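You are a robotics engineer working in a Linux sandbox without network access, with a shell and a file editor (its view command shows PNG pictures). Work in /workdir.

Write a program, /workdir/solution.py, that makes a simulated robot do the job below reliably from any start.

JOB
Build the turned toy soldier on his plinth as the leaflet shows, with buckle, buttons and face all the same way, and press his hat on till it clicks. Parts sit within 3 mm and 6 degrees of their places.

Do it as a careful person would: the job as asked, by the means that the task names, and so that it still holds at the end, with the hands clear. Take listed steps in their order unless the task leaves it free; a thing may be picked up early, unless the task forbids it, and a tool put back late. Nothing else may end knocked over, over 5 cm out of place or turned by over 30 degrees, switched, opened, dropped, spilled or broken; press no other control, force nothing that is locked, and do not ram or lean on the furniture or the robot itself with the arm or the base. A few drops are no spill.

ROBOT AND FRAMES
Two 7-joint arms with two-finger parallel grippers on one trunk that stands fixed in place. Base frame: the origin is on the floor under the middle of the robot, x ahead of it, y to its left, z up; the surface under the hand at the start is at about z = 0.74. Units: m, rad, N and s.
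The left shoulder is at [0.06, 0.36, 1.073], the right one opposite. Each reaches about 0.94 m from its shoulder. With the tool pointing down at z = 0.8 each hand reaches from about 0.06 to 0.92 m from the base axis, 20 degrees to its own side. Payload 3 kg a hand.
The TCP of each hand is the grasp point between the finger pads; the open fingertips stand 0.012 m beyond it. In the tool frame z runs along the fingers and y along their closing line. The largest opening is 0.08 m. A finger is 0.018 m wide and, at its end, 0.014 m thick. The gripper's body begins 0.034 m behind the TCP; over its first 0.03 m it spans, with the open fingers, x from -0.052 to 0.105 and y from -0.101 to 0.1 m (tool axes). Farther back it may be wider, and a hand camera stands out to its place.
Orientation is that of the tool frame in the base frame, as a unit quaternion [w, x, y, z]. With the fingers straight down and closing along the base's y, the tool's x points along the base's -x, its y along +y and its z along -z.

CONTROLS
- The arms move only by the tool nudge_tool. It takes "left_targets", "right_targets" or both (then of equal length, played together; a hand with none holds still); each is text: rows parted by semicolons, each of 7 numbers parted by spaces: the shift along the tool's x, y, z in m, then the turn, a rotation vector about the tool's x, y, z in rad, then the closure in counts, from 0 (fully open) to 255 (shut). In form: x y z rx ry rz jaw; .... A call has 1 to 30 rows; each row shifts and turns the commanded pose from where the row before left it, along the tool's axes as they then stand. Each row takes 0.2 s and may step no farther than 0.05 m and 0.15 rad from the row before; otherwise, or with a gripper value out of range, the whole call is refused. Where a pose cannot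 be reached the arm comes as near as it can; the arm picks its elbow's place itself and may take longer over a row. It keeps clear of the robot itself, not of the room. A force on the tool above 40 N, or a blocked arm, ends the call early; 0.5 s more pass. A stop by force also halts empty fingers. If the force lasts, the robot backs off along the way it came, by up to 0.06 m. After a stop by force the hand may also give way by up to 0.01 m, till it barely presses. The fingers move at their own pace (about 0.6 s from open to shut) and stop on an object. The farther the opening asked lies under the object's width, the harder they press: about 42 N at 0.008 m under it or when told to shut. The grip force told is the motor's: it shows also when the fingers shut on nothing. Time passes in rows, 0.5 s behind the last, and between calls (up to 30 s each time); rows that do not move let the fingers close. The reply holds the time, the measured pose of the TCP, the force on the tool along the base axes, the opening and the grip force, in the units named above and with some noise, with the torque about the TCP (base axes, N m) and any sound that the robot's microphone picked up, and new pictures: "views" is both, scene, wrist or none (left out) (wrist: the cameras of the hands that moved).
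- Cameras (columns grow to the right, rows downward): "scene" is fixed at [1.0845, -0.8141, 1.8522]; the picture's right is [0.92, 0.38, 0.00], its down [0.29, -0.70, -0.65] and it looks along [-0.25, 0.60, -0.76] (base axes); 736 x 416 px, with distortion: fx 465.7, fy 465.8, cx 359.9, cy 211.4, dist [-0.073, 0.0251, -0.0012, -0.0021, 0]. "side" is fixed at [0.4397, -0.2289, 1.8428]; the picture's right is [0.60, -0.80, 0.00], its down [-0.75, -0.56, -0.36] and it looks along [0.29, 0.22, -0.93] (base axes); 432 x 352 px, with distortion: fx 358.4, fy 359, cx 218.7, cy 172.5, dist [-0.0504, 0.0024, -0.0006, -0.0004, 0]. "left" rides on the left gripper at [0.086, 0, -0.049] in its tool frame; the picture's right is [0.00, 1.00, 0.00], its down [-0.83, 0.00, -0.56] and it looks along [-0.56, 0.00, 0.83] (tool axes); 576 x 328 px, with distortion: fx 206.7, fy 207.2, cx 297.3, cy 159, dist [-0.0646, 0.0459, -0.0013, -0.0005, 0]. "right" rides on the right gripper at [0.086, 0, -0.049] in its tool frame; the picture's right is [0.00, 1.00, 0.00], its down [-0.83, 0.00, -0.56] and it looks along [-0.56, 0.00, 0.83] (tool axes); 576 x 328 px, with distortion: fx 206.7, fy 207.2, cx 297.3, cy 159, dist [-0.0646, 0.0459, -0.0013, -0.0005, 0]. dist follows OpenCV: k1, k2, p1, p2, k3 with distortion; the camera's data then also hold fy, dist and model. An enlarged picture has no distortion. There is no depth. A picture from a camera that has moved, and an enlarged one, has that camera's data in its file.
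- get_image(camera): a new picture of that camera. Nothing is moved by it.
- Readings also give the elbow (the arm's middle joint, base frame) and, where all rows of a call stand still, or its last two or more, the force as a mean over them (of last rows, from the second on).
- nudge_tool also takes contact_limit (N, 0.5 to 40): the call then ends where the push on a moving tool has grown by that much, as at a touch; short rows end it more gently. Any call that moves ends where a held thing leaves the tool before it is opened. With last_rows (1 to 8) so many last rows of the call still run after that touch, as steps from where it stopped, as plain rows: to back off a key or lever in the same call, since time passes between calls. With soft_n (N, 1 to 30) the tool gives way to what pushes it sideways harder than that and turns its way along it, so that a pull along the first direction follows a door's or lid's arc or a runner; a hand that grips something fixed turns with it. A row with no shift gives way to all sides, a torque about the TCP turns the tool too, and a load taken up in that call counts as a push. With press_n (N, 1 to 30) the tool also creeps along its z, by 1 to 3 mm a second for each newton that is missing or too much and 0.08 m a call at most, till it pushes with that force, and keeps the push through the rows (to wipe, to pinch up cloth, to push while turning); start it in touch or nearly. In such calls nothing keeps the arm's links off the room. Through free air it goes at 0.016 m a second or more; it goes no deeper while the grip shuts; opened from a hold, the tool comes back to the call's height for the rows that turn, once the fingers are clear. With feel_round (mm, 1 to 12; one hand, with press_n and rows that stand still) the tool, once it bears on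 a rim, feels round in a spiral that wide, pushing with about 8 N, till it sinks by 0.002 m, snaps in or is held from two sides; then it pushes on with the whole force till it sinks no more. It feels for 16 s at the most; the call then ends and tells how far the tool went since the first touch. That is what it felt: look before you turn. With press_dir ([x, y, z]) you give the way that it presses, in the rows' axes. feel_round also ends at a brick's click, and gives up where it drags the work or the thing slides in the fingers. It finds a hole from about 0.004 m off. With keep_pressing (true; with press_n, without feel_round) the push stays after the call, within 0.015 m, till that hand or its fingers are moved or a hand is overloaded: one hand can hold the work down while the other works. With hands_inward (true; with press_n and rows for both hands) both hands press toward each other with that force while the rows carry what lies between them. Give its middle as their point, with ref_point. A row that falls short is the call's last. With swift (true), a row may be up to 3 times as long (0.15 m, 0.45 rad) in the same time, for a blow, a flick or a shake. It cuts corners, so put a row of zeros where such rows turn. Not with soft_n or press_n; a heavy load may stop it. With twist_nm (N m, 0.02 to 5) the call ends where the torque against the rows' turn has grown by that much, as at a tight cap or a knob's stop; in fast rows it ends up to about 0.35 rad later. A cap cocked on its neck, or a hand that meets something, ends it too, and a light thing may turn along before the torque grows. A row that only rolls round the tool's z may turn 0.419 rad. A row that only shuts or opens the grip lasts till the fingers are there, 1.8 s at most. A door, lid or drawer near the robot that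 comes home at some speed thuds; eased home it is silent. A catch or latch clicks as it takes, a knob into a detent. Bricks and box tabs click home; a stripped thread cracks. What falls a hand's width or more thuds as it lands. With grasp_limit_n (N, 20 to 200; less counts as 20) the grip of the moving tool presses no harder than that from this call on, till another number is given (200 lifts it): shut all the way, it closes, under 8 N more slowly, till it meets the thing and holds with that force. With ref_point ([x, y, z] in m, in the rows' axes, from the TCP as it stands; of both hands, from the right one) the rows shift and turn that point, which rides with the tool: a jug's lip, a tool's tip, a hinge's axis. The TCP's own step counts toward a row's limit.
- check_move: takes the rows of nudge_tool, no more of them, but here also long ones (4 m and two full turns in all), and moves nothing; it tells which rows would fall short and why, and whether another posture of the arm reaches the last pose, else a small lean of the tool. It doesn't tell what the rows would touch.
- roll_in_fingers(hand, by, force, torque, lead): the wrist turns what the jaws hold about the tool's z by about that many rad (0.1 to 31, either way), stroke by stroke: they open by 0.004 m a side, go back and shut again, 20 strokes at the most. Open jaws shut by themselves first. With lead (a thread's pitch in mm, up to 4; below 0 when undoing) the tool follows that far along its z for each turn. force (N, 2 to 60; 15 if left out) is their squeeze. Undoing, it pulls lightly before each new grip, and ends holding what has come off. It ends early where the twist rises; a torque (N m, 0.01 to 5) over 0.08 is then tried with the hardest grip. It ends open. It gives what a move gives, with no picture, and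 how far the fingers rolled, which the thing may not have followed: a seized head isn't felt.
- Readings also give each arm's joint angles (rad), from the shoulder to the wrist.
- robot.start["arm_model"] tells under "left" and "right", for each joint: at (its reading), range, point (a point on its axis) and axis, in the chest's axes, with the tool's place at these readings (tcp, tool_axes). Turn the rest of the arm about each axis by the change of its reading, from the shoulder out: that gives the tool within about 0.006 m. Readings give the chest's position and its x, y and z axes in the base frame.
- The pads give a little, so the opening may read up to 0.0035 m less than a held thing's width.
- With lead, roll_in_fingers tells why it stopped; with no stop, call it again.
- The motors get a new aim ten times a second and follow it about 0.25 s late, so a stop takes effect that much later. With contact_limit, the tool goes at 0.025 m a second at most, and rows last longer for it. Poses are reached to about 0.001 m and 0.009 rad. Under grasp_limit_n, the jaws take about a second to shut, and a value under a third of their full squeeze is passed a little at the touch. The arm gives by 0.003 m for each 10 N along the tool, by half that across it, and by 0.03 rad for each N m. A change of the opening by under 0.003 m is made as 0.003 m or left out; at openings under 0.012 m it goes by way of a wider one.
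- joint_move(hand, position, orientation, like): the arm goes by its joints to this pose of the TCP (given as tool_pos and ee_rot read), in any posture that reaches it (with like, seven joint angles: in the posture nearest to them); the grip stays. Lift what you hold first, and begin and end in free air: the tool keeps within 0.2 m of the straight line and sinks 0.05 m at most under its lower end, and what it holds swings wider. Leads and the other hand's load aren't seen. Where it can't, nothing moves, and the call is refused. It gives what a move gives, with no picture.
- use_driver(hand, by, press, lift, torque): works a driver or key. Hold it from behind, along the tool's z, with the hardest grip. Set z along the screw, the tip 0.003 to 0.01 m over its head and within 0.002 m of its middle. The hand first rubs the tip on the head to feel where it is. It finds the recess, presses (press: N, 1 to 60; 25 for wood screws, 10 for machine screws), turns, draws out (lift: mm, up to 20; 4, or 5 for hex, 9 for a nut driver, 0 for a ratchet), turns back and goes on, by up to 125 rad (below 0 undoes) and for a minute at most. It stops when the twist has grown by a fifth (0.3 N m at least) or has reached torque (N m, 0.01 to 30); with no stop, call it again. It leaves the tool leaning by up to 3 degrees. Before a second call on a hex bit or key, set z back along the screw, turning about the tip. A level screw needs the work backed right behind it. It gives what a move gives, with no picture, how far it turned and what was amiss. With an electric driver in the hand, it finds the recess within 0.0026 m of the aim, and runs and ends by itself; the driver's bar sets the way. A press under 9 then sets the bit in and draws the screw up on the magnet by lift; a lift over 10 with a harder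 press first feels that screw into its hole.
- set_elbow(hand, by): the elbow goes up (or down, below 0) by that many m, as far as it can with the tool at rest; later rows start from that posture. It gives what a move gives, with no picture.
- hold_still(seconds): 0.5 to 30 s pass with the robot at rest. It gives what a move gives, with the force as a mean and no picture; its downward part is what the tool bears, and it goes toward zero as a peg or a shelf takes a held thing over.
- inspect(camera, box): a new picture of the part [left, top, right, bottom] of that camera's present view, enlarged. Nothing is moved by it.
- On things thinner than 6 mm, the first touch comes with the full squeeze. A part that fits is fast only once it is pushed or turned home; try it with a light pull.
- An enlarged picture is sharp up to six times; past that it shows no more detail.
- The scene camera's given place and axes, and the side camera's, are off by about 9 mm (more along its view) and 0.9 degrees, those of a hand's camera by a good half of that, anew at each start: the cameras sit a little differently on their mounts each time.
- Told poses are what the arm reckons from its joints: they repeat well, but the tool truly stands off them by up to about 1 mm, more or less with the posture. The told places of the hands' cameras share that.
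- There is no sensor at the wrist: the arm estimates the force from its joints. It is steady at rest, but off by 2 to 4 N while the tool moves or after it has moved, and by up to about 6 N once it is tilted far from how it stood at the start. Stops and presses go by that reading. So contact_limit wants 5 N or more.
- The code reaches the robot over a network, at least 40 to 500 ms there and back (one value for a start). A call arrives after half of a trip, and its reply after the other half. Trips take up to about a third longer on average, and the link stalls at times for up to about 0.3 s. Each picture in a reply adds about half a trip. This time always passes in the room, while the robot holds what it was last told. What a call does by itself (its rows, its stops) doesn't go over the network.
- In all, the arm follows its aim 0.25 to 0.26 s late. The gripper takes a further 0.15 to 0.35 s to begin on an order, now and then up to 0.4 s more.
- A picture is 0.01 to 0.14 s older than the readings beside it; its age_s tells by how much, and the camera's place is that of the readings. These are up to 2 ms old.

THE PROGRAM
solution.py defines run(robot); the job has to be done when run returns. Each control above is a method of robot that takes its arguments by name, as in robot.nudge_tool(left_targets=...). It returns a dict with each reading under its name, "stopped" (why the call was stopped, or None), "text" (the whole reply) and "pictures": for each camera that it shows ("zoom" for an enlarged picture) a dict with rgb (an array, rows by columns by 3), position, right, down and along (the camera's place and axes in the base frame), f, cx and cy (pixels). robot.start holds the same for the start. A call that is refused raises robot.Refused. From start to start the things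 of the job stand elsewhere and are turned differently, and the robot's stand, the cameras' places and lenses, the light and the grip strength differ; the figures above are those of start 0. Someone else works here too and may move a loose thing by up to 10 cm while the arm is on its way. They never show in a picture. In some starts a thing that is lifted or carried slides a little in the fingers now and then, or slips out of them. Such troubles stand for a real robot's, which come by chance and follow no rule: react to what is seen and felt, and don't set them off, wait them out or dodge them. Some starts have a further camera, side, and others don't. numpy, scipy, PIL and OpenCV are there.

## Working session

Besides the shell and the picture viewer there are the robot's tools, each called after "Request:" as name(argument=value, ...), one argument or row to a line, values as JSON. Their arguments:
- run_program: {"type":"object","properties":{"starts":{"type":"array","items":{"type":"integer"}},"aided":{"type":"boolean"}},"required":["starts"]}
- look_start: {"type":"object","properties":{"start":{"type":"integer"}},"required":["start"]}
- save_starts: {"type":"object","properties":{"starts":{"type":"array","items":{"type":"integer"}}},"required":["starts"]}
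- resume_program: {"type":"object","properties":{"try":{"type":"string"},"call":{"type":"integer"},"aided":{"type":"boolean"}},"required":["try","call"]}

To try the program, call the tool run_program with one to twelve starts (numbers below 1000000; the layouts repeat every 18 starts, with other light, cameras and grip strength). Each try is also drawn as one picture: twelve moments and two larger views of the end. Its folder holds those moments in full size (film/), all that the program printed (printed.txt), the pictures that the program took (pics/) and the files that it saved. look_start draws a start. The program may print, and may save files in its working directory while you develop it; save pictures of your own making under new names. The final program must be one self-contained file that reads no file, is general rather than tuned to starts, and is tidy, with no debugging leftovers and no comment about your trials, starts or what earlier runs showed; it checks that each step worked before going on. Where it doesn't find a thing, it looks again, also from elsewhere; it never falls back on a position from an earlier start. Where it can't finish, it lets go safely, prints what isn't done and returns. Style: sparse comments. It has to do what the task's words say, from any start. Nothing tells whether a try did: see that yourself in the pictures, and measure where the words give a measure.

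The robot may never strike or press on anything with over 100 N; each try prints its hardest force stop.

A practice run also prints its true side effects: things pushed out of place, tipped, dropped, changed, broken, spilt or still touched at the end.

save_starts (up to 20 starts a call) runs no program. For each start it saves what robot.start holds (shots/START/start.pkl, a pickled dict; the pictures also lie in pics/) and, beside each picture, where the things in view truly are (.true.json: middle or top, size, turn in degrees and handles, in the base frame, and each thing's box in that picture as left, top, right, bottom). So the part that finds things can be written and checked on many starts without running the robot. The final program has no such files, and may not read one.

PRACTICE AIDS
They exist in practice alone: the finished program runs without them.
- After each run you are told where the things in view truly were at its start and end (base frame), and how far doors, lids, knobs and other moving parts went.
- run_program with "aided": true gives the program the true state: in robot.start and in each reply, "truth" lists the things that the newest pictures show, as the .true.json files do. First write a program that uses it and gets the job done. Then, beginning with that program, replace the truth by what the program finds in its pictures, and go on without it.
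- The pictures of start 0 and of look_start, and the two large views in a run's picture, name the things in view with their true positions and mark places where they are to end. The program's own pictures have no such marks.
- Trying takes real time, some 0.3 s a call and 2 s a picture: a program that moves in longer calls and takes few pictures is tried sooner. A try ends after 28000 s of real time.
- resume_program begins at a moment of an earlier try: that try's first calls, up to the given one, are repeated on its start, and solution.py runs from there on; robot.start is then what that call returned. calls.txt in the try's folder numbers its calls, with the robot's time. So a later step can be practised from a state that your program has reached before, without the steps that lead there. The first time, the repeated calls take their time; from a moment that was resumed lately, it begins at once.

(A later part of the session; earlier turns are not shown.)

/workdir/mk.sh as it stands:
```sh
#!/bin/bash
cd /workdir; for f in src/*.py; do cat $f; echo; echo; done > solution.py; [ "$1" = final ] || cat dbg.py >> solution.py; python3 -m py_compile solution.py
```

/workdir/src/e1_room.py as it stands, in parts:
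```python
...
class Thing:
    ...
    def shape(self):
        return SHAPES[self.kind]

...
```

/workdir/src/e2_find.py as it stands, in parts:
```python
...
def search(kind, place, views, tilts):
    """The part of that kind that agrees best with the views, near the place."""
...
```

```bash
cd /workdir; cat src/e2_find.py dev.py mont.py pt.py
```

```text
# ---------------------------------------------------------------- finding things

def table_tint(view):
    tints = view.tints()
    uv = view.project(lattice((0.2, 0.5, 0), 0.005) + (0.73, 0, TABLE))
    tints = sample(tints, uv[view.inside(uv)][None])[0]
    return np.median(tints[tints[:, 0] < np.percentile(tints[:, 0], 30) + 0.15], axis=0)


def chart(views, paint, points):
    """How likely the paint is at each of a grid of points."""
    total, count = np.zeros(points.shape[:2]), np.zeros(points.shape[:2])
    for view in views:
        uv = view.project(points)
        shown = view.inside(uv)
        total += shown * pick_out(view.paints, paint, uv)
        count += shown
    return total / np.maximum(count, 1)


def plan_grid(z, step, x=(0.5, 1.02), y=(-0.72, 0.8)):
    X, Y = np.meshgrid(np.arange(*x, step), np.arange(*y, step), indexing="ij")
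    return np.dstack([X, Y, np.full(X.shape, z)])


def find_top(views):
    """The outline of the table's top, which ends at a wall on the left."""
    grid = plan_grid(TABLE, 0.004, (0.44, 1.04), (-0.9, 0.9))
    wood = (chart(views, WOOD, grid) + chart(views, MAT, grid) > 0.6).astype(np.uint8)
    wood = cv2.morphologyEx(cv2.morphologyEx(wood, cv2.MORPH_CLOSE, np.ones((3, 3))), cv2.MORPH_OPEN, np.ones((7, 7)))
    patches = cv2.findContours(wood, cv2.RETR_EXTERNAL, cv2.CHAIN_APPROX_SIMPLE)[0]
    j, i = cv2.convexHull(max(patches, key=cv2.contourArea))[:, 0].T
    return grid[i, j, :2]


def within(corners, points):
    """How far inside the convex outline the points lie."""
    sides = unit(np.roll(corners, -1, 0) - corners) @ [[0, 1], [-1, 0]]
    sides *= np.sign(((corners.mean(0) - corners) * sides).sum(1))[:, None]
    return (points[..., :2] @ sides.T - (corners * sides).sum(1)).min(-1)


def find_leaflet(views):
    shape, best = SHAPES["leaflet"], (0, None)
    shifts = lattice((0.06, 0.35, 0), (0.004, 0.006, 1))
    for yaw in np.arange(-12, 13, 3) * DEG:
        T = pose((0.94, 0, TABLE), rot_z(yaw))
        score = edge_match([shape] * len(views), T, views, shifts, 4 * MM) * paint_match(shape, T, views, shifts)
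        best = max(best, (score.max(), shifted(T, shifts[score.argmax()])), key=lambda b: b[0])
    T, share = fit([shape] * len(views), best[1], views, [0.01, 0.01, 0.001, 0.003, 0.003, 0.05], np.array([8, 5, 3, 2]) * MM)
    return Thing("leaflet", T, share, berth=0.012)


def find_boards(views):
    grid = plan_grid(TABLE + 0.009, 0.002)
    mat = cv2.morphologyEx((chart(views, MAT, grid) > 0.5).astype(np.uint8), cv2.MORPH_OPEN, np.ones((5, 5)))
    boards = []
    for contour in sorted(cv2.findContours(mat, cv2.RETR_EXTERNAL, cv2.CHAIN_APPROX_SIMPLE)[0], key=cv2.contourArea)[::-1]:
        (j, i), sides, angle = cv2.minAreaRect(contour)
        if not 0.2 < min(sides) * 0.002 <= max(sides) * 0.002 < 0.33:
            continue
        tries = []
        for kind, quarter in [("body board", 0), ("body board", 1)] + [("head board", k) for k in range(4)]:
            shapes = [SHAPES[kind]] * len(views)
            T = pose((*grid[int(i), int(j), :2], TABLE), rot_z(quarter * np.pi / 2 - angle * DEG))
            shifts = lattice((0.016, 0.016, 0), 0.002)
            T = shifted(T, shifts[edge_match(shapes, T, views, shifts, 2.5 * MM).argmax()])
            T, share = fit(shapes, T, views, [0.01, 0.01, 0.0005, 0.001, 0.001, 0.05], np.array([5, 3, 2, 1.5]) * MM)
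            tries.append(Thing(kind, T, share * paint_match(SHAPES[kind], T, views, count=200)[0], berth=0.0))
        boards.append(max(tries, key=lambda t: t.score))
    return boards


def ground_points(view, uv, z):
    rays = np.c_[(uv - view.centre) / view.f, np.ones(len(uv))] @ view.camera[:3, :3].T
    return view.camera[:3, 3] + rays * ((z - view.camera[2, 3]) / np.minimum(rays[:, 2], -0.05))[:, None]


def clues(views, paint, room, spacing):
    """Places on the table, a little apart, where the views show a patch of the paint that nothing known explains."""
    places = []
    for view in views:
        size = max(3, int(0.005 * view.scale(ground_points(view, view.centre[None], TABLE)[0])))
        patch = cv2.blur((view.paints[paint] > 0.9).astype(np.float32), (size, size)) > 0.85
        depth = cv2.distanceTransform(patch.astype(np.uint8), cv2.DIST_L2, 3)[::size // 2 + 1, ::size // 2 + 1]
        uv = np.argwhere(depth)[:, ::-1] * (size // 2 + 1.0)
        points = ground_points(view, uv, TABLE - 0.01)
        keep = np.flatnonzero(within(room.top, points) > 0.008)
        for shape, T in view.blockers + [(t.shape, t.T) for t in room.things if t.kind not in FLAT]:
            keep = keep[~hidden(points[keep], view.camera[:3, 3], shape, T, 4 * MM)]
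        places.append(np.c_[ground_points(view, uv[keep], TABLE + 0.02), depth[depth > 0][keep] / size])
    places, chosen = np.concatenate(places), []
    while len(places):
        chosen.append(places[places[:, 3].argmax(), :3])
        places = places[np.linalg.norm(places[:, :3] - chosen[-1], axis=1) > spacing]
    return chosen


def views_of(point, radius, views, most=3):
    """The views that show the ball round the point best."""
    probes = point + radius * np.array([(0, 0, 0), (1, 0, 0), (-1, 0, 0), (0, 1, 0), (0, -1, 0), (0, 0, 1)])
    worth = []
    for view in views:
        shown = view.inside(view.project(probes))
        for shape, T in view.blockers if shown.any() else ():
            shown &= ~hidden(probes, view.camera[:3, 3], shape, T, 0.0)
        worth.append((shown.mean() > 0.6) * shown.mean() ** 2 * view.scale(point))
    return [views[k] for k in np.argsort(worth)[::-1][:most] if worth[k] > 0.4 * max(worth)]


def rest_turns(kind, tilts):
    for tilt in tilts:
        if tilt % 180 or kind == "yoke":
            yaws = np.arange(0, 180 if kind in ("leg", "yoke") and tilt <= 90 else 360, 15)
        else:
            yaws = [0]
        yield from (rot_z(yaw * DEG) @ rot_x(tilt * DEG) for yaw in yaws)


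def resting(shape, R, place, height=TABLE):
    return pose((*(place - R @ shape.middle)[:2], height - (shape.edges[:, :3] @ R[2]).min()), R)


def likeness(shape, T, views, tolerance, shifts=np.zeros((1, 3)), count=200):
    return edge_match([shape] * len(views), T, views, shifts, tolerance, count) * paint_match(shape, T, views, shifts, count)


def best_spin(kind, T, views, tolerance):
    """The part turned about its own axis to where it looks as in the pictures."""
    if not KINDS[kind].fold or kind == "yoke":
        return T
    turns = [T @ pose(R=rot_z(a * DEG)) for a in np.arange(0, 360 / KINDS[kind].fold, 10)]
    return max(turns, key=lambda t: likeness(SHAPES[kind], t, views, tolerance)[0])


def stands_out(kind, T, views):
    """The share of the part's surroundings in the views that has not its own paint."""
    same = []
    for view in views:
        uv = view.project(apply(T, SHAPES[kind].edges[:, :3]))
        hull = cv2.convexHull(uv.astype(np.float32))[:, 0]
        hull = np.r_[hull, hull[:1]]
        way = np.r_[0, np.cumsum(np.linalg.norm(np.diff(hull, axis=0), axis=1))]
        ring = np.c_[[np.interp(np.linspace(0, way[-1], 40), way, c) for c in hull.T]].T
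        ring += unit(ring - ring.mean(0)) * 0.004 * view.scale(T[:3, 3])
        same.extend(pick_out(view.paints, KINDS[kind].paint, ring[view.inside(ring)]) > 0.9)
    return 1 - np.mean(same) if same else 0.0


def search(kind, place, views, tilts):
    """The part of that kind that agrees best with the views, near the place."""
    shape, tries = SHAPES[kind], []
    reach = 0.012 + 0.4 * shape.size
    shifts = np.concatenate([lattice((reach, reach, 0), 0.0025) + z * UP for z in (0, 0.009, 0.017)[:2 + (kind == "brim")]])
    for R in rest_turns(kind, tilts):
        T = resting(shape, R, place)
        score = paint_match(shape, T, views, shifts, 50)
        likely = shifts[score > max(0.4, 0.7 * score.max())]
        if len(likely):
            score = score[score > max(0.4, 0.7 * score.max())] * edge_match([shape] * len(views), T, views, likely, 2 * MM)
            tries.append((score.max(), shifted(T, likely[score.argmax()])))
    tries.sort(key=lambda t: -t[0])
    unlike = [t for t in tries if angle_between(t[1][:3, 2], tries[0][1][:3, 2]) > 0.8]
    found = [Thing(kind, None, 0.0)]
    for score, T in tries[:1] + unlike[:1]:
        if score > max(0.2, 0.6 * tries[0][0]):
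            shapes, doubt = [shape] * len(views), [0.01, 0.01, 0.003, 0.1, 0.1, 0.2]
            T = fit(shapes, T, views, doubt, np.array([4, 2.5]) * MM, 1 * MM)[0]
            T = best_spin(kind, T, views, 1.2 * MM)
            T, share = fit(shapes, T, views, doubt, np.array([2.5, 1.5, 1]) * MM, 1 * MM)
            found.append(Thing(kind, T, share * paint_match(shape, T, views, count=200)[0] * stands_out(kind, T, views) ** 2))
    return max(found, key=lambda thing: thing.score)


def pin_down(thing, views):
    """The pose of a loose part from close views, whichever way it lies."""
    kind = KINDS[thing.kind]
    tilts = kind.tilts + (11, 22) * (thing.shape.size > 0.024 and thing.kind not in ("yoke", "arm", "plume"))
    found = search(thing.kind, thing.middle, views, tilts + kind.fallen * (thing.T[2, 2] < 0.8))
    tries = [Thing(thing.kind, None, 0.0)]
    for T in [thing.T] + [found.T] * (found.T is not None):
        shapes, doubt = [thing.shape] * len(views), [0.01, 0.01, 0.003, 0.1, 0.1, 0.1]
        T = fit(shapes, T, views, doubt, np.array([3, 2, 1.2]) * MM, 0.3 * MM)[0]
        T = best_spin(thing.kind, T, views, 0.6 * MM)
        T, share = fit(shapes, T, views, doubt, np.array([1.5, 1, 0.6, 0.4]) * MM, 0.3 * MM)
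        tries.append(Thing(thing.kind, T, share * paint_match(thing.shape, T, views, count=200)[0]))
    return max(tries, key=lambda t: t.score)


def still_there(thing, views):
    near = views_of(thing.middle, 0.012, views)
    return bool(near) and likeness(thing.shape, thing.T, near, 1.5 * MM, lattice((0.003, 0.003, 0.003), 0.0015)).max() > 0.35


def overlap(a, b):
    depth = min(u.shape.distance(apply(inv(u.T) @ v.T, v.shape.spots[::7, :3] * 0.8 + 0.2 * v.shape.middle)).min()
                for u, v in ((a, b), (b, a)))
    return depth < -2 * MM or np.linalg.norm((a.middle - b.middle)[:2]) < 0.01


def find_parts(views, room, wanted, fallen=False):
    """Adds to the room the wanted parts that the views show, the large ones first."""
    for group in LOOKALIKES:
        seen = []
        for kind in set(group) & set(wanted):
            for place in clues(views, KINDS[kind].paint, room, max(0.022, SHAPES[kind].size)):
                near = views_of(place, 0.012, views)
                if near:
                    seen.append(search(kind, place, near, KINDS[kind].tilts + fallen * KINDS[kind].fallen))
        for thing in sorted(seen, key=lambda t: -t.score):
            if thing.score > 0.22 and thing.kind in wanted and not any(overlap(thing, t) for t in room.things if t.kind in KINDS):
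                wanted.remove(thing.kind)
                room.things.append(thing)
import pickle,sys,glob,json,os,time,re
for _f in sorted(glob.glob('/workdir/src/*.py')): exec(compile(open(_f).read(),_f,'exec'))
from mont import mont
np.set_printoptions(precision=2,suppress=True,linewidth=170)
KIND={'dowelled plinth':'plinth','boot':'boot','trouser leg':'leg','coat skirt':'skirt','belt':'belt','buttoned chest':'chest','shoulder yoke':'yoke','arm':'arm','painted head':'head','hat brim':'brim','tall hat':'hat','plume':'plume','soldier head board':'head board','soldier body board':'body board'}
def truth(s):
    seen={}
    for f in glob.glob(f'/workdir/shots/{s%18}/pics/*.true.json'):
        for t in json.load(open(f))['things']: seen[(t['name'],tuple(t['centre']))]=dict(t,kind=KIND[t['name']])
    return list(seen.values())
def truepose(t):
    R=rot_z(t['yaw']*DEG)@rot_x(t['tilt']*DEG); return pose(np.array(t['centre'])-R@[0,0,t['size'][2]/2],R)
def overlay(v,items,sc=1,gamma=.7,n=300):
    im=cv2.resize(v.rgb[...,::-1],None,fx=sc,fy=sc,interpolation=cv2.INTER_CUBIC); im=(255*(im/255.)**gamma).astype(np.uint8)
    for sh,T in items:
        p,t,w=outline(v,sh,T,n)
        for q,k in zip((v.project(apply(T,p))+.5)*sc-.5,w): cv2.circle(im,tuple((q*16).astype(int)),10,(0,255,0) if k==1 else (255,255,0),-1,cv2.LINE_AA,4)
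    return im
SURV={int(d.split('start')[-1]):d for d in glob.glob('/workdir/runs/01[12]_start*') if os.path.exists(d+'/data.pkl')}
def survey_views(s):
    L=pickle.load(open(SURV[s]+'/data.pkl','rb')); M=pickle.load(open('/workdir/mounts.pkl','rb'))[s]; out=[]
    for l in L:
        if l['tag']!='finger':
            v=View(l['rgb'],l['f'],l['c'],l['tool']@M[l['h']],[(fingers_shape(80),l['tool'])]); v.tag=l['tag']; v.h=l['h']; v.tool=l['tool']; out.append(v)
    for h in('left','right'):
        w=table_tint([v for v in out if v.h==h and v.tag=='wide'][0])
        for v in out:
            if v.h==h: v.wood=w
    return out
import sys,cv2,numpy as np
def mont(files,out,cols=3,scale=1,crop=None):
    ims=[cv2.imread(f) if isinstance(f,str) else f for f in files]
    if crop: ims=[i[crop[1]:crop[3],crop[0]:crop[2]] for i in ims]
    ims=[cv2.resize(i,None,fx=scale,fy=scale,interpolation=cv2.INTER_CUBIC if scale>1 else cv2.INTER_AREA) for i in ims]
    h=max(i.shape[0] for i in ims); w=max(i.shape[1] for i in ims)
    rows=(len(ims)+cols-1)//cols
    M=np.zeros((rows*h,cols*w,3),np.uint8)
    for k,i in enumerate(ims):
        M[k//cols*h:k//cols*h+i.shape[0],k%cols*w:k%cols*w+i.shape[1]]=i
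    cv2.imwrite(out,M)
if __name__=='__main__':
    mont(sys.argv[4:],sys.argv[1],int(sys.argv[2]),float(sys.argv[3]))
from dev import *
class R0: pass
LAY={s%18:s for s in SURV}
def world(lay):
    rb=R0(); rb.start=pickle.load(open(f'shots/{lay}/start.pkl','rb'))
    room=Room(); tr=truth(lay)
    F=pickle.load(open(f'v/F{LAY[lay]}.pkl','rb'))
    room.wall=WALL[lay]-.01; room.top=np.array([(.53,room.wall),(.53,room.wall-1.33),(1.04,room.wall-1.33),(1.04,room.wall)])
    for k,T,sc in F:
        th=Thing(k,T,sc,berth=.012 if k=='leaflet' else 0 if k in FLAT else .001)
        if k in KINDS:
            t=min([t for t in tr if t['kind']==k],key=lambda t:np.linalg.norm(th.middle-t['centre']))
            if t['tilt']==0: th.T=truepose(t)
            else:
                R=T[:3,:3]
                if t['tilt']<45:
                    b=min([b for b in F if b[0] in FLAT],key=lambda b:np.linalg.norm(b[1][:3,3]-T[:3,3]))
                    l=apply(inv(b[1]),t['centre']); d=np.zeros(3); i=abs(l[:2]).argmax(); d[i]=np.sign(l[i]); d=b[1][:3,:3]@d
                    R=rot(np.cross(UP,d)*t['tilt']*DEG)@rot_z(t['yaw']*DEG)
                else:
                    a=R[:,2].copy(); a[2]=0; a=unit(a)*np.sin(t['tilt']*DEG)+UP*np.cos(t['tilt']*DEG); R=swing(R[:,2],a)@R
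                th.T=pose(np.array(t['centre'])-R@[0,0,t['size'][2]/2],R)
        room.things.append(th)
    return rb,room
WALL={19%18:.64,0:.69,4:.74,10:.54,24%18:.59,25%18:.64,26%18:.69,2:.64,3:.64,5:.64,11:.59,12:.74,13:.64,14:.64}
if __name__=='__main__':
  for lay in map(int,sys.argv[1:]):
    rb,room=world(lay); H={h:Hand(rb,h,room) for h in('left','right')}
    pl=[t for t in room.things if t.kind=='plinth'][0]; pl.built=True; pl.berth=0
    if pl.T[0,1]<0: pl.T=pl.T@pose(R=rot_z(np.pi))
    out=[]; t0=time.time()
    for st in STEPS:
        if os.environ.get('K',st.kind)!=st.kind:
            th=[t for t in room.things if t.kind==st.kind and not t.built][0]; th.T=[t for t in room.things if t.kind==st.guide][0].T@pose(np.array(st.seat)*MM); th.built=True; th.berth=0; continue
        g=[t for t in room.things if t.kind==st.guide][0]; seat=g.T@pose(np.array(st.seat)*MM)
        th=[t for t in room.things if t.kind==st.kind and not t.built][0]
        h=H['left' if th.middle[1]>0 else 'right']
        dz=room.gap(apply(th.T,th.shape.edges[:,:3]),[t for t in room.things if t.kind not in FLAT]).min()
        if abs(dz)<.003: th.T=shifted(th.T,-dz*UP)
        far=lambda h:np.linalg.norm((pl.T[:3,3]-h.chain.shoulder)[:2])
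        b=h if far(h)<.78 else min(H.values(),key=far)
        p=plan_step(h,th,st,seat) or (plan_step(b,th,st,seat) if b is not h else None)
        for n in range(2):
            if p is None or p.cost>3:
                t1=time.time(); p2=plan_shift(h,th,b)
                if p2: out.append(f'[shift {p2.cost:.1f} w{p2.grips.width*1e3:.0f} o{p2.opening*1e3:.0f} {time.time()-t1:.0f}s]'); th.T=shifted(p2.end,-(.001 if p2.end[2,2]>.7 else .003)*UP); p=plan_step(b,th,st,seat)
                else: break
        if p is None: out.append(f'{st.kind} NONE at {th.middle} ax {th.T[:3,2]}')
        else:
            pit=np.arctan2(p.grip[0,2],-p.grip[2,2]) if not KINDS[st.kind].fold else angle_between(p.grip[:3,2],-UP)
            p.cost>1.3 and out.append(f'{st.kind} {p.cost:.1f}/{pit/DEG:.0f}°/{(p.end[2,3]-seat[2,3])*1e3:.0f}')
        th.T=seat; th.built=True; th.berth=0
    print(lay,f'{time.time()-t0:.0f}s',' | '.join(out),flush=True)
```

Request:
run_program(
  starts=[0],
)

```text
start 0: the program ran to its end; ended at 63 s after 50 calls; force stops 0; side effects: none; picture: runs/013_start0/film.png
truly, at the start (base frame, m): dowelled plinth middle [0.694, 0.064, 0.787], turned 148.0 degrees; boot middle [0.618, 0.276, 0.762], turned -117.0 degrees; trouser leg middle [0.615, 0.342, 0.766], turned 70.0 degrees; boot middle [0.633, 0.473, 0.753], turned 121.0 degrees; trouser leg middle [0.82, 0.458, 0.751], turned 0.0 degrees; coat skirt middle [0.747, 0.203, 0.768], turned -88.0 degrees; belt middle [0.759, 0.39, 0.753], turned -120.0 degrees; buttoned chest middle [0.889, 0.418, 0.77], turned 75.0 degrees; shoulder yoke middle [0.734, 0.46, 0.751], turned -169.0 degrees; arm middle [0.895, -0.366, 0.749], turned 145.0 degrees; arm middle [0.795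, -0.172, 0.758], turned -146.0 degrees; painted head middle [0.652, -0.212, 0.774], turned 152.0 degrees; hat brim middle [0.657, -0.343, 0.759], turned -93.0 degrees; plume middle [0.82, -0.3, 0.768], turned 102.0 degrees; tall hat middle [0.757, -0.383, 0.766], turned 172.0 degrees; soldier head board middle [0.736, -0.261, 0.758], turned -93.0 degrees
truly, at the end (base frame, m): dowelled plinth middle [0.694, 0.064, 0.787], turned 148.0 degrees; boot middle [0.618, 0.276, 0.762], turned -117.0 degrees; trouser leg middle [0.615, 0.342, 0.766], turned 70.0 degrees; boot middle [0.633, 0.473, 0.753], turned 121.0 degrees; trouser leg middle [0.82, 0.458, 0.751], turned 0.0 degrees; coat skirt middle [0.747, 0.203, 0.768], turned -88.0 degrees; belt middle [0.759, 0.39, 0.753], turned -120.0 degrees; buttoned chest middle [0.889, 0.418, 0.77], turned 75.0 degrees; shoulder yoke middle [0.734, 0.46, 0.751], turned -169.0 degrees; arm middle [0.895, -0.366, 0.749], turned 145.0 degrees; arm middle [0.795, -0.172, 0.758], turned -146.0 degrees; painted head middle [0.652, -0.212, 0.774], turned 152.0 degrees; hat brim middle [0.657, -0.343, 0.759], turned -93.0 degrees; plume middle [0.82, -0.3, 0.768], turned 102.0 degrees; tall hat middle [0.757, -0.383, 0.766], turned 172.0 degrees; soldier body board middle [0.74, 0.303, 0.744], turned -90.0 degrees
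 in pin_down
    tilts = kind.tilts + (11, 22) * (thing.shape.size > 0.024 and thing.kind not in ("yoke", "arm", "plume"))
                         ~~~~~~~~~^~~~~~~~~~~~~~~~~~~~~~~~~~~~~~~~~~~~~~~~~~~~~~~~~~~~~~~~~~~~~~~~~~~~~~~~~~~
TypeError: can't multiply sequence by non-int of type 'numpy.bool'

done 0 clock 63 real 55 cpu 19 views 23
```

```bash
cd /workdir; cat runs/013_start0/log.txt; python3 - <<'E'
import re
p='src/e2_find.py'; s=open(p).read()
s=s.replace('''    tilts = kind.tilts + (11, 22) * (thing.shape.size > 0.024 and thing.kind not in ("yoke", "arm", "plume"))
    found = search(thing.kind, thing.middle, views, tilts + kind.fallen * (thing.T[2, 2] < 0.8))
''','''    tilts = kind.tilts + ((11, 22) if kind.bands[0][2] > 30 else ()) + (kind.fallen if thing.T[2, 2] < 0.8 else ())
    found = search(thing.kind, thing.middle, views, tilts)
''')
open(p,'w').write(s)
E
./mk.sh
```

```text
   0.0 prepare
   4.3 calibrate
   8.6   glide  tcp [597.4 200.1 963.1] miss d [-0.4  0.1 -0.3] r [-0.1 -0.1 -0.1] F [0.3 0.3 0.9] w 16.4
  11.5   glide  tcp [596.5 199.8 963.1] miss d [-0.3  0.  -0.1] r [-0.1 -0.1 -0.1] F [0.3 0.5 0.8] w 80.0
  16.1 calibrate
  20.0   glide  tcp [ 598.1 -200.   963.3] miss d [ 0.3  0.  -0.1] r [ 0.   0.1 -0.3] F [1.1 0.9 0.3] w 16.0
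  22.7   glide  tcp [ 597.8 -201.1  963.3] miss d [ 0.3  0.  -0.1] r [ 0.   0.1 -0.3] F [1.  0.7 0.3] w 79.6
  23.7 scan
  25.1   glide  tcp [ 597.8 -201.1  963.3] miss d [ 0.3  0.  -0.1] r [ 0.   0.1 -0.3] F [1.1 0.7 0.3] w 79.6
  35.4   glide  tcp [ 369.8  339.9 1070.5] miss d [-0.2 -0.1  0.5] r [ 0.   0.1 -0.1] F [-0.9 -0.8 -0.2] w 80.0
  42.0 take_stock
  42.0 find_plinth
  42.0   wall 0.6800000000000014 
      leaflet 0.66 [1021.1   15.   863.8] tilt 0 
      head board 0.58 [ 735.8 -262.1  758.1] tilt 0 
      body board 0.61 [738.7 303.4 744.4] tilt 0 
      plinth 0.76 [695.5  63.5 786.9] tilt 0 
      skirt 0.78 [748.9 202.9 768. ] tilt 1 
      chest 0.53 [895.5 419.1 765.4] tilt 3 
      yoke 0.88 [736.2 460.6 750.4] tilt 1 
      hat 0.77 [ 759.9 -384.5  765.1] tilt 1 
      brim 0.79 [ 663.2 -344.2  744.7] tilt 3 
      belt 0.72 [761.8 390.7 750.6] tilt 3 
      head 0.82 [ 655.1 -211.5  774.8] tilt 0 
      arm 0.88 [ 797.9 -173.3  757.5] tilt 86 
      arm 0.80 [ 902.2 -368.   744.9] tilt 85 
      boot 0.44 [619.7 276.2 760.8] tilt 0 
      boot 0.40 [634.8 473.1 751.5] tilt 0 
      leg 0.91 [819.6 457.3 755. ] tilt 86 
      plume 0.74 [ 822.4 -300.7  770.4] tilt 1 
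      leg 0.45 [616.3 341.9 766.3] tilt 1
  42.0 do_step boot
  42.0 study boot
  60.2   glide  tcp [ 656.   331.8 1078. ] miss d [-0.2  0.3 -0.4] r [-0.1  0.2  0. ] F [ 0.5 -0.4  1. ] w 80.0
  63.1 Traceback (most recent call last):
  File "solution.py", line 1788, in run
    _run(robot)
    ~~~~^^^^^^^
  File "solution.py", line 1720, in run
    job.do_step(STEPS[job.done])
    ~~~~~~~~~~~^^^^^^^^^^^^^^^^^
  File "solution.py", line 1737, in g
    r = f(*a, **k)
  File "solution.py", line 1700, in do_step
    self.study(near, thing)
    ~~~~~~~~~~^^^^^^^^^^^^^
  File "solution.py", line 1737, in g
    r = f(*a, **k)
  File "solution.py", line 1548, in study
    found = pin_down(thing, views)
  File "solution.py", line 1737, in g
    r = f(*a, **k)
  File "solution.py", line 894, in pin_down
    tilts = kind.tilts + (11, 22) * (thing.shape.size > 0.024 and thing.kind not in ("yoke", "arm", "plume"))
                         ~~~~~~~~~^~~~~~~~~~~~~~~~~~~~~~~~~~~~~~~~~~~~~~~~~~~~~~~~~~~~~~~~~~~~~~~~~~~~~~~~~~~
TypeError: can't multiply sequence by non-int of type 'numpy.bool'
```

Request:
run_program(
  starts=[0],
)

```text
start 0: the program ran to its end; ended at 323 s after 258 calls; force stops 0; side effects: ts leg1 is still touched; picture: runs/014_start0/film.png
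truly, at the start (base frame, m): dowelled plinth middle [0.694, 0.064, 0.787], turned 148.0 degrees; boot middle [0.618, 0.276, 0.762], turned -117.0 degrees; trouser leg middle [0.615, 0.342, 0.766], turned 70.0 degrees; boot middle [0.633, 0.473, 0.753], turned 121.0 degrees; trouser leg middle [0.82, 0.458, 0.751], turned 0.0 degrees; coat skirt middle [0.747, 0.203, 0.768], turned -88.0 degrees; belt middle [0.759, 0.39, 0.753], turned -120.0 degrees; buttoned chest middle [0.889, 0.418, 0.77], turned 75.0 degrees; shoulder yoke middle [0.734, 0.46, 0.751], turned -169.0 degrees; arm middle [0.895, -0.366, 0.749], turned 145.0 degrees; arm middle [0.795, -0.172, 0.758], turned -146.0 degrees; painted head middle [0.652, -0.212, 0.774], turned 152.0 degrees; hat brim middle [0.657, -0.343, 0.759], turned -93.0 degrees; plume middle [0.82, -0.3, 0.768], turned 102.0 degrees; tall hat middle [0.757, -0.383, 0.766], turned 172.0 degrees; soldier head board middle [0.736, -0.261, 0.758], turned -93.0 degrees
truly, at the end (base frame, m): dowelled plinth middle [0.691, 0.064, 0.787], turned 148.0 degrees; boot middle [0.702, 0.057, 0.775], turned 135.0 degrees; trouser leg middle [0.702, 0.057, 0.805], turned -123.0 degrees; boot middle [0.679, 0.071, 0.775], turned -92.0 degrees; trouser leg middle [0.82, 0.458, 0.781], turned -1.0 degrees; coat skirt middle [0.747, 0.203, 0.768], turned -88.0 degrees; belt middle [0.759, 0.39, 0.753], turned -120.0 degrees; buttoned chest middle [0.889, 0.418, 0.77], turned 75.0 degrees; shoulder yoke middle [0.734, 0.46, 0.751], turned -169.0 degrees; arm middle [0.895, -0.366, 0.749], turned 145.0 degrees; arm middle [0.795, -0.172, 0.758], turned -146.0 degrees; painted head middle [0.652, -0.212, 0.774], turned 152.0 degrees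; hat brim middle [0.657, -0.343, 0.759], turned -93.0 degrees; plume middle [0.82, -0.3, 0.768], turned 102.0 degrees; tall hat middle [0.757, -0.383, 0.766], turned 172.0 degrees; soldier body board middle [0.74, 0.303, 0.744], turned -90.0 degrees
ile "solution.py", line 1657, in build_in
    hand.travel(tool(depth + 0.016), plan.postures[1])
    ~~~~~~~~~~~^^^^^^^^^^^^^^^^^^^^^^^^^^^^^^^^^^^^^^^
  File "solution.py", line 1090, in travel
    raise Trouble(f"out of the {self.name} arm's reach")
<run_path>.Trouble: out of the left arm's reach

done 3 clock 323 real 252 cpu 38 views 63
```

```bash
cd /workdir; sed -n '30,200p' runs/014_start0/log.txt | cut -c1-210
```

```text
      plume 0.75 [ 822.7 -300.9  769.5] tilt 1 
      leg 0.43 [616.6 342.  762.1] tilt 0
  39.7 do_step boot
  39.7 study boot
  58.6   glide  tcp [ 656.2  331.6 1078.4] miss d [-0.1  0.1 -0.1] r [0.  0.1 0. ] F [ 0.  -1.2  0.7] w 80.0
  61.5   pin 0 boot [22] 0.52 [618.  275.6 762.3] tilt 0.4 yaw 0.7
  68.0   pin 1 boot [22, 23] 0.63 [617.8 275.8 762.3] tilt 0.1 yaw 14.6
  68.0 PLAN left boot cost 0.63 rough False w 24 open 31 toolz [-0.32, 0.56, -0.77] -> [0.03, 0.64, -0.77] end [706.7  56.3 762.3]
  68.0 take boot
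  74.4   glide  tcp [622.4 277.2 847.1] miss d [-0.5  0.1  0.1] r [-0.3  0.1  0.1] F [-0.3 -0.5  0.2] w 31.2
  80.1   homed [0.1 0.2 0. ] F [-0.7 -0.7  1.6]
  81.2   measure 2 boot [24] 0.98 d [-0.1 -0.3  0.2] r [ 0. -0. -0.]
  81.2   measure 3 boot [24] 0.98 d [-0. -0.  0.] r [-0. -0. -0.]
  83.4   glide  tcp [629.  255.3 791.2] miss d [ 0.1  0.1 -0.4] r [-0.1  0.2 -0. ] F [-0.7 -0.7  0.2] w 31.2
  83.4   homed [ 0.  -0.1 -0.1] F [-0.7 -0.7  0.2]
  84.4   measure 4 boot [24, 25] 0.98 d [-0.   0.1 -0. ] r [-0.1 -0.1  0. ]
  84.4   measure 5 boot [25] 0.98 d [-0.   0.1  0. ] r [-0. -0.  0.]
  84.4 close_in
  86.3   glide {'step': 0.003, 'contact_limit': 7} tcp [624.4 264.6 779.6] miss d [0.5 0.3 0.1] r [ 0.   0.2 -0. ] F [-0.4 -0.6  1. ] w 31.2
  88.0   glide {'step': 0.0012, 'contact_limit': 7} tcp [622.4 267.4 774. ] miss d [ 0.8 -0.1 -0.3] r [ 0.   0.2 -0. ] F [-0.4 -0.8  1.1] w 31.2
  89.0   measure 6 boot [24, 25, 26] 0.97 d [ 0.1  0.  -0. ] r [-0.1 -0.2 -0. ]
  89.0   measure 7 boot [26] 0.94 d [0.  0.1 0. ] r [-0. -0.  0.]
  90.3   glide {'grasp_limit_n': 35} tcp [621.8 267.3 774.3] miss d [ 0.3 -0.2 -0. ] r [ 0.   0.2 -0. ] F [ 0.4 -0.2  0.9] w 22.6
  93.0 build_in boot
  93.0 check_hold
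  94.1   measure 8 boot [27] 0.93 d [ 0.1 -0.1 -0.1] r [ 0.  -0.1  0. ]
  97.3 locate_guide boot
  98.6   glide  tcp [697.4  -5.1 874.4] miss d [-0.1  0.7 -0.2] r [ 0.2 -0.2  0. ] F [0.  0.3 0.8] w 22.6
 101.6   glide  tcp [667.3 113.7 874.9] miss d [-0.1 -0.4  0.3] r [ 0.1 -0.1 -0.1] F [ 0.6 -1.3  0.5] w 22.6
 102.7   measure 9 plinth [28, 29] 0.66 d [ 0.3 -0.1  0.2] r [-0.1  0.1  0.2]
 105.1 check_hold
 106.2   measure 10 boot [30] 0.92 d [-0.3 -0.  -0.1] r [ 0.1 -0.6  0.1]
 107.8   glide  tcp [694.9  54.3 861.8] miss d [ 0.2  0.7 -0.1] r [ 0.  -0.1 -0.1] F [-0.3  0.1  0.7] w 22.6
 107.8   homed [-0.   0.2  0. ] F [-0.3  0.1  0.7]
 110.1   glide {'step': 0.001, 'contact_limit': 6} tcp [695.1  54.1 853.7] miss d [ 0.4  0.5 -0.2] r [ 0.  -0.1 -0.1] F [0.4 0.2 0.9] w 22.6
 112.8   STOP left stopped in row 11 (left hand): the force on the tool changed by as much as was asked; the commanded pose now lies on the row's line, as far along as the tool got
 112.8   glide {'step': 0.002, 'contact_limit': 8} tcp [694.7  53.8 839.2] miss d [ 0.   0.2 50.7] r [ 0.  -0.1 -0.1] F [-0.3 -0.1  1.6] w 22.6
 112.8 let_go
 114.2   glide  tcp [694.7  53.8 839.3] miss d [0.  0.  0.1] r [0.1 0.  0. ] F [0.5 0.1 1.3] w 32.0
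 116.9 check_seat boot
 118.5   glide  tcp [662.5  47.1 876.7] miss d [-0.2  0.3 -0.3] r [0.1 0.  0. ] F [ 1.3 -0.9  0.8] w 80.0
 121.9   measure 11 boot [31] 0.83 d [-0.7  0.5  0.8] r [-0.1 -0.5  0.7]
 121.9 do_step boot
 121.9 study boot
 122.9   glide  tcp [688.2  67.1 858.1] miss d [ 0.1 -0.  -0.1] r [-0.1 -0.1 -0.2] F [0.8 0.  0.4] w 80.0
 126.5   pin 12 boot [32] 0.48 [632.9 472.6 753.2] tilt 0.4 yaw -23.3
 132.9   pin 13 boot [32, 33] 0.51 [632.8 472.6 753.2] tilt 0.2 yaw -13.8
 132.9 PLAN left boot cost 0.37 rough False w 24 open 31 toolz [-0.62, 0.15, -0.77] -> [0.43, -0.47, -0.77] end [681.3  70.7 763.5]
 132.9 take boot
 136.7   glide  tcp [637.  475.9 837.8] miss d [ 0.3 -0.1  0. ] r [ 0.1  0.3 -0.3] F [-0.3 -0.2  0.2] w 30.8
 142.4   glide  tcp [668.4 463.8 802.8] miss d [0.4 0.1 0.2] r [-0.1  0.2 -0.1] F [ 0.4  0.2 -0.6] w 30.8
 143.2   glide  tcp [667.9 463.6 802. ] miss d [ 0.  -0.2  0. ] r [-0.   0.  -0.2] F [ 0.4  0.2 -0.3] w 30.8
 143.9   glide  tcp [667.8 463.7 801.8] miss d [-0.4 -0.3 -0.3] r [-0.1  0.2 -0.1] F [ 0.2  0.2 -0.6] w 30.8
 144.6   glide  tcp [668.8 463.9 801.8] miss d [ 0.1 -0.2 -0.7] r [-0.1  0.2 -0.1] F [-0.2  0.1 -0.5] w 30.8
 144.6   homed [ 0.5  0.1 -0.4] F [-0.2  0.1 -0.5]
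 145.7   measure 14 boot [34] 0.98 d [ 0.1 -0.1  0.2] r [-0.  0.  0.]
 145.7   measure 15 boot [34] 0.98 d [-0. -0.  0.] r [-0.  0.  0.]
 147.9   glide  tcp [650.4 468.7 780.4] miss d [-0.8  0.3 -0. ] r [-0.1  0.2 -0.1] F [0.  0.2 0.8] w 30.8
 148.6   glide  tcp [651.7 467.4 781.2] miss d [-0.  -0.4  0.3] r [-0.1  0.  -0.2] F [-0.5  0.2  0.2] w 30.8
 149.3   glide  tcp [651.3 468.4 780.9] miss d [ 0.4 -0.1  0.3] r [-0.1  0.2 -0.1] F [-0.3  0.2  0.6] w 30.8
 150.1   glide  tcp [650.6 467.8 781. ] miss d [ 0.  -0.3  0.4] r [ 0.   0.  -0.2] F [-0.1  0.4  0.7] w 30.8
 150.1   homed [-0.3 -0.3  0.1] F [-0.1  0.4  0.7]
 151.1   measure 16 boot [34, 35] 0.96 d [ 0.3 -0.1 -0. ] r [-0.1 -0.4  0. ]
 151.1   measure 17 boot [35] 0.94 d [ 0.2 -0.1 -0.1] r [-0. -0.  0.]
 151.1 close_in
 153.0   glide {'step': 0.003, 'contact_limit': 7} tcp [640.9 471.2 767.8] miss d [-0.2  0.4 -0.6] r [ 0.2  0.  -0.2] F [-0.7 -0.6  1.2] w 30.8
 154.6   glide {'step': 0.0012, 'contact_limit': 7} tcp [637.5 470.7 765.4] miss d [-0.1 -0.3  0.7] r [ 0.2  0.  -0.2] F [ 0.5 -0.6  0.7] w 30.8
 155.6   measure 18 boot [34, 35, 36] 0.93 d [-0.  -0.   0.1] r [-0.1 -0.1  0. ]
 155.6   measure 19 boot [36] 0.89 d [-0.2  0.1  0.2] r [0.  0.1 0. ]
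 156.9   glide {'grasp_limit_n': 35} tcp [637.5 471.1 765.5] miss d [ 0.  -0.3  0.7] r [ 0.2  0.  -0.2] F [ 0.5 -0.5  0.7] w 23.8
 159.6 build_in boot
 159.6 check_hold
 160.6   measure 20 boot [37] 0.83 d [ 0.5 -0.1 -0.1] r [0.1 0.2 0.1]
 160.6   measure 21 boot [37] 0.83 d [ 0.6 -0.1 -0.2] r [0.2 0.2 0.2]
 160.6   measure 22 boot [37] 0.83 d [-1.8 -0.1 -1.3] r [ 0.2 -5.7  0.2]
 160.6   measure 23 boot [37] 0.79 d [ 4.9 -0.1  0.3] r [0.2 6.2 0.2]
 160.6   measure 24 boot [37] 0.83 d [-5.7 -0.1 -2.4] r [  0.2 -12.7   0.2]
 160.6   measure 25 boot [37] 0.83 d [ 7.3 -0.1  2.3] r [ 0.2 13.2  0.2]
 160.6   measure 26 boot [37] 0.33 d [-4.7 -0.  -2. ] r [ -0.1 -10.4  -0. ]
 160.6   measure 27 boot [37] 0.83 d [ 7.  -0.1  6.2] r [ 0.2 22.2  0.2]
 169.1 locate_guide boot
 170.8   glide  tcp [618.3  14.9 876.3] miss d [0.3 0.4 0.6] r [-0.1  0.1  0.4] F [ 2.1 -0.2  0.1] w 23.4
 174.2   glide  tcp [738.2 134.7 875.7] miss d [0.2 0.2 0.1] r [ 0.   0.1 -0.2] F [ 1.  -0.7  1.2] w 23.4
 175.3   measure 28 plinth [38, 39] 0.66 d [-0.2  0.6 -0.5] r [0.1 0.1 0.5]
 178.0 check_hold
 179.1   measure 29 boot [40] 0.89 d [-0.  -0.1  0.1] r [ 0.1 -0.   0.1]
 180.7   glide  tcp [676.9  74.3 860.9] miss d [ 0.3 -0.8  0.4] r [-0.  0.  0.] F [1.8 0.1 1.4] w 23.4
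 181.4   glide  tcp [676.2  75.2 861.2] miss d [-0.2 -0.4  0.2] r [ 0.  -0.1  0.1] F [ 2.1 -0.4  1.4] w 23.4
 182.2   glide  tcp [676.7  74.2 861. ] miss d [-0.1 -1.  -0.1] r [0.1 0.  0.1] F [ 2.1 -0.3  1.6] w 23.4
 182.9   glide  tcp [676.2  75.1 862.1] miss d [-0.6 -0.7  0.6] r [ 0.1 -0.  -0. ] F [ 2.1 -0.6  0.7] w 23.4
 182.9   homed [-0.5  0.3  0.7] F [ 2.1 -0.6  0.7]
 185.2   glide {'step': 0.001, 'contact_limit': 6} tcp [676.4  75.2 853.4] miss d [-0.4 -0.6 -0.1] r [ 0.1 -0.  -0. ] F [1.8 0.2 1.3] w 23.4
 192.9   glide {'step': 0.002, 'contact_limit': 8} tcp [675.1  75.6 787.7] miss d [-1.7 -0.2 -0.2] r [-0.1 -0.1  0. ] F [1.  0.  1.8] w 23.4
 192.9 let_go
 194.1   glide  tcp [675.1  75.6 787.7] miss d [-1.7 -0.2 -0.2] r [ 0.1 -0.  -0. ] F [ 1.  -0.1  1.9] w 31.6
 196.9 check_seat boot
 198.5   glide  tcp [653.6  99.3 826.6] miss d [-1.6 -0.2  0.3] r [ 0.  -0.1  0.1] F [ 1.8 -0.2 -0.2] w 80.0
 204.2   measure 30 boot [41] 0.92 d [-0.1  0.2 -0.1] r [-0.2 -0.2  0.3]
 204.2 do_step leg
 204.2 study leg
 205.2   glide  tcp [690.4  87.2 857.2] miss d [-0.3  0.2 -0.2] r [-0.1 -0.1  0. ] F [-0.1  0.   1.3] w 80.0
 208.0   pin 31 leg [42] 0.53 [614.4 341.5 766. ] tilt 0.1 yaw -4.4
 214.5   pin 32 leg [42, 43] 0.65 [614.8 341.8 765.9] tilt 0.2 yaw -5.0
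 223.4   pin 33 leg [42, 43, 44] 0.64 [614.7 341.8 765.9] tilt 0.1 yaw -7.1
 223.4 PLAN left leg cost 0.09 rough False w 23 open 30 toolz [0.0, 0.0, -1.0] -> [-0.0, 0.0, -1.0] end [703.   56.8 789.1]
 223.4 take leg
 226.8   glide  tcp [640.2 324.8 846.6] miss d [-0.3 -0.1 -0.1] r [-0.2 -0.  -0. ] F [ 0.1 -1.1 -0.2] w 31.6
 230.4   homed [-0.  -0.1 -0.2] F [-0.8 -1.8 -0.1]
 231.4   measure 34 leg [45] 0.81 d [-0.1 -0.  -0.1] r [-0.   0.2  0. ]
 231.4   measure 35 leg [45] 0.81 d [-0.  0. -0.] r [0. 0. 0.]
 232.9   homed [ 0.  -0.   0.2] F [-0.4 -0.2  1.5]
 233.9   measure 36 leg [45, 46] 0.77 d [-0.  -0.   0.1] r [0. 0. 0.]
 233.9   measure 37 leg [46] 0.73 d [-0. -0.  0.] r [ 0.  0. -0.]
 233.9 close_in
 235.8   glide {'step': 0.003, 'contact_limit': 7} tcp [614.5 341.5 777.8] miss d [-0.3 -0.1  0.1] r [-0.  -0.3 -0. ] F [-0.5 -1.2  1.5] w 28.9
 237.4   glide {'step': 0.0012, 'contact_limit': 7} tcp [615.1 341.6 772. ] miss d [ 0.1 -0.3  0.2] r [-0.  -0.3 -0. ] F [ 0.5 -0.5  1.1] w 28.9
 238.4   measure 38 leg [45, 46, 47] 0.77 d [ 0.  -0.1 -0. ] r [-0.   0.   0.1]
 238.4   measure 39 leg [47] 0.77 d [ 0.  -0.1 -0. ] r [-0.  0. -0.]
 239.9   glide {'grasp_limit_n': 35} tcp [614.7 341.6 772.1] miss d [-0.1 -0.3  0.6] r [-0.2 -0.3 -0. ] F [ 0.1 -1.7  1.1] w 21.8
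 242.6 build_in leg
 242.6 check_hold
 243.6   measure 40 leg [48] 0.76 d [ 0.2 -0.1 -0.4] r [ 0.2 -0.2  0. ]
 243.6   measure 41 leg [48] 0.75 d [ 0.2 -0.1 -0.4] r [ 0.2 -0.2  0. ]
 243.6   measure 42 leg [48] 0.55 d [ 0.  -0.1 -0.2] r [ 0.2 -4.4 -0. ]
 243.6   measure 43 leg [48] 0.76 d [ 1.6 -0.1  0.8] r [0.2 5.8 0. ]
 243.6   measure 44 leg [48] 0.30 d [-1.1  0.2  0.8] r [-0.2 -0.7  0. ]
 243.6   measure 45 leg [48] 0.40 d [ 1.2 -0.  -0.3] r [-0.2  1.6 -0. ]
 243.6   measure 46 leg [48] 0.21 d [-0.5  0.4 -0.2] r [-0.5 -5.6  0.2]
 243.6   measure 47 leg [48] 0.25 d [ 7.1 -0.1 -0.5] r [0.2 6.5 0.1]
 251.4 locate_guide leg
 252.9   glide  tcp [732.7  -2.6 872.6] miss d [-0.5  0.5 -0.5] r [ 0.1 -0.1 -0.3] F [-0.2  0.2  0.6] w 21.5
 255.3   glide  tcp [763.2  56.  873.5] miss d [ 0.1 -0.8  0.4] r [-0.  -0.1  0.1] F [-0.6 -0.1  0.7] w 21.5
 256.4   measure 48 plinth [49, 50] 0.58 d [ 0.7  0.4 -0.7] r [ 0.  -0.1 -0.5]
 258.7 check_hold
 259.8   measure 49 leg [51] 0.83 d [-0.1 -0.   0.1] r [-0.  0.  0.]
 261.3   glide  tcp [701.5  57.2 858.9] miss d [-0.1  0.4  0.3] r [-0.2 -0.1  0.1] F [-0.3  0.   1.4] w 21.5
 262.1   glide  tcp [701.6  57.3 859.8] miss d [0.  0.4 0.6] r [-0.2 -0.1  0.1] F [-0.5  0.3  0.9] w 21.5
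 262.1   homed [ 0.1 -0.   0.3] F [-0.5  0.3  0.9]
 264.4   glide {'step': 0.001, 'contact_limit': 6} tcp [701.6  57.1 851.1] miss d [ 0.   0.2 -0.1] r [-0.1 -0.1  0.2] F [-0.2  0.   0.9] w 21.5
 268.9   glide {'step': 0.002, 'contact_limit': 8} tcp [700.7  56.9 813. ] miss d [-0.9 -0.   0.7] r [-0.1 -0.1  0.1] F [-0.2  0.5  1.4] w 21.5
 268.9 let_go
 270.4   glide  tcp [700.8  56.9 813.1] miss d [-0.8 -0.   0.8] r [-0.1 -0.1  0.2] F [-0.1  0.5  1.4] w 29.6
 273.1 check_seat leg
 274.6   glide  tcp [701.   57.5 863.7] miss d [-1.   0.8  1.4] r [-0.1 -0.1  0.2] F [-0.1 -0.5  0.1] w 80.0
 279.4   measure 50 leg [52] 0.67 d [-0.7  0.3  0.3] r [ 0.1  1.3 -0. ]
 279.4 do_step leg
 279.4 study leg
 280.3   glide  tcp [684.4  69.2 889.6] miss d [-0.3  0.2  0.3] r [0.  0.  0.2] F [ 0.3 -1.3  0.8] w 80.0
 284.1   pin 51 leg [53] 0.82 [819.9 457.9 750.9] tilt 89.8 yaw 179.6
 291.3   pin 52 leg [53, 55] 0.77 [819.6 458.1 750.9] tilt 90.1 yaw 179.6
 294.8   pin 53 leg [53, 55, 57] 0.74 [819.5 458.1 750.8] tilt 89.9 yaw -0.3
 294.8   pin 54 yoke [54, 56, 58] 0.89 [733.6 459.9 751.5] tilt 0.1 yaw 11.3
 294.8 PLAN left leg cost 2.12 rough False w 23 open 30 toolz [0.25, -0.0, -0.97] -> [0.98, 0.22, -0.0] end [678.9  71.6 794.5]
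 294.8 take leg
 298.9   glide  tcp [805.8 484.9 832.1] miss d [ 0.1 -0.6 -0. ] r [ 0.2 -0.1  0. ] F [ 1.  -0.9  1. ] w 32.0
 305.5   glide  tcp [804.1 455.5 809.8] miss d [-0.1 -0.5  0.5] r [0.3 0.1 0.1] F [-0.4 -1.3  0.6] w 28.9
 306.2   glide  tcp [804.3 455.3 808.8] miss d [-0.2 -0.5 -0.2] r [0.3 0.1 0.1] F [-0.1 -1.1  1.3] w 28.9
 306.9   glide  tcp [804.4 455.5 809.7] miss d [-0.3 -0.3 -0. ] r [0.3 0.1 0.1] F [-0.1 -1.1  0.8] w 28.9
 306.9   homed [-0.   0.2  0.2] F [-0.1 -1.1  0.8]
 308.0   measure 55 leg [59] 0.84 d [-0.1 -0.1 -0.2] r [ 0.6 -0.   0. ]
 308.0   measure 56 leg [59] 0.84 d [ 0.  0. -0.] r [ 0. -0.  0.]
 310.2   glide  tcp [811.3 455.3 782.4] miss d [ 0.  -0.1  0.3] r [ 0. -0. -0.] F [ 0.8 -1.4  1. ] w 28.9
 310.9   glide  tcp [811.3 453.9 781.4] miss d [-0.1 -0.9 -0.2] r [ 0. -0. -0.] F [ 0.9 -0.9  1.3] w 28.9
 311.7   glide  tcp [811.  455.3 782.5] miss d [-0.5 -0.4  0.3] r [ 0. -0. -0.] F [ 0.9 -1.1  1.1] w 28.9
 312.4   glide  tcp [812.4 454.5 781.2] miss d [ 0.4 -0.6 -0.5] r [ 0. -0. -0.] F [ 0.9 -1.   1.4] w 28.9
 312.4   homed [ 1.  -0.2 -0.8] F [ 0.9 -1.   1.4]
 313.5   measure 57 leg [59, 60] 0.83 d [-0.1 -0.  -0.1] r [0.1 0.  0. ]
 313.5   measure 58 leg [60] 0.82 d [-0.1 -0.1 -0.1] r [-0.  0.  0.]
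 313.5 close_in
 315.3   glide {'step': 0.003, 'contact_limit': 7} tcp [815.  454.5 766.7] miss d [ 0.1 -0.9 -0.1] r [-0.  -0.   0.1] F [-0.1 -0.4  1. ] w 28.9
 317.1   glide {'step': 0.0012, 'contact_limit': 7} tcp [817.4 455.4 761. ] miss d [ 0.6 -0.3  0.4] r [-0.  -0.   0.1] F [-0.7 -0.8  1.7] w 28.9
```

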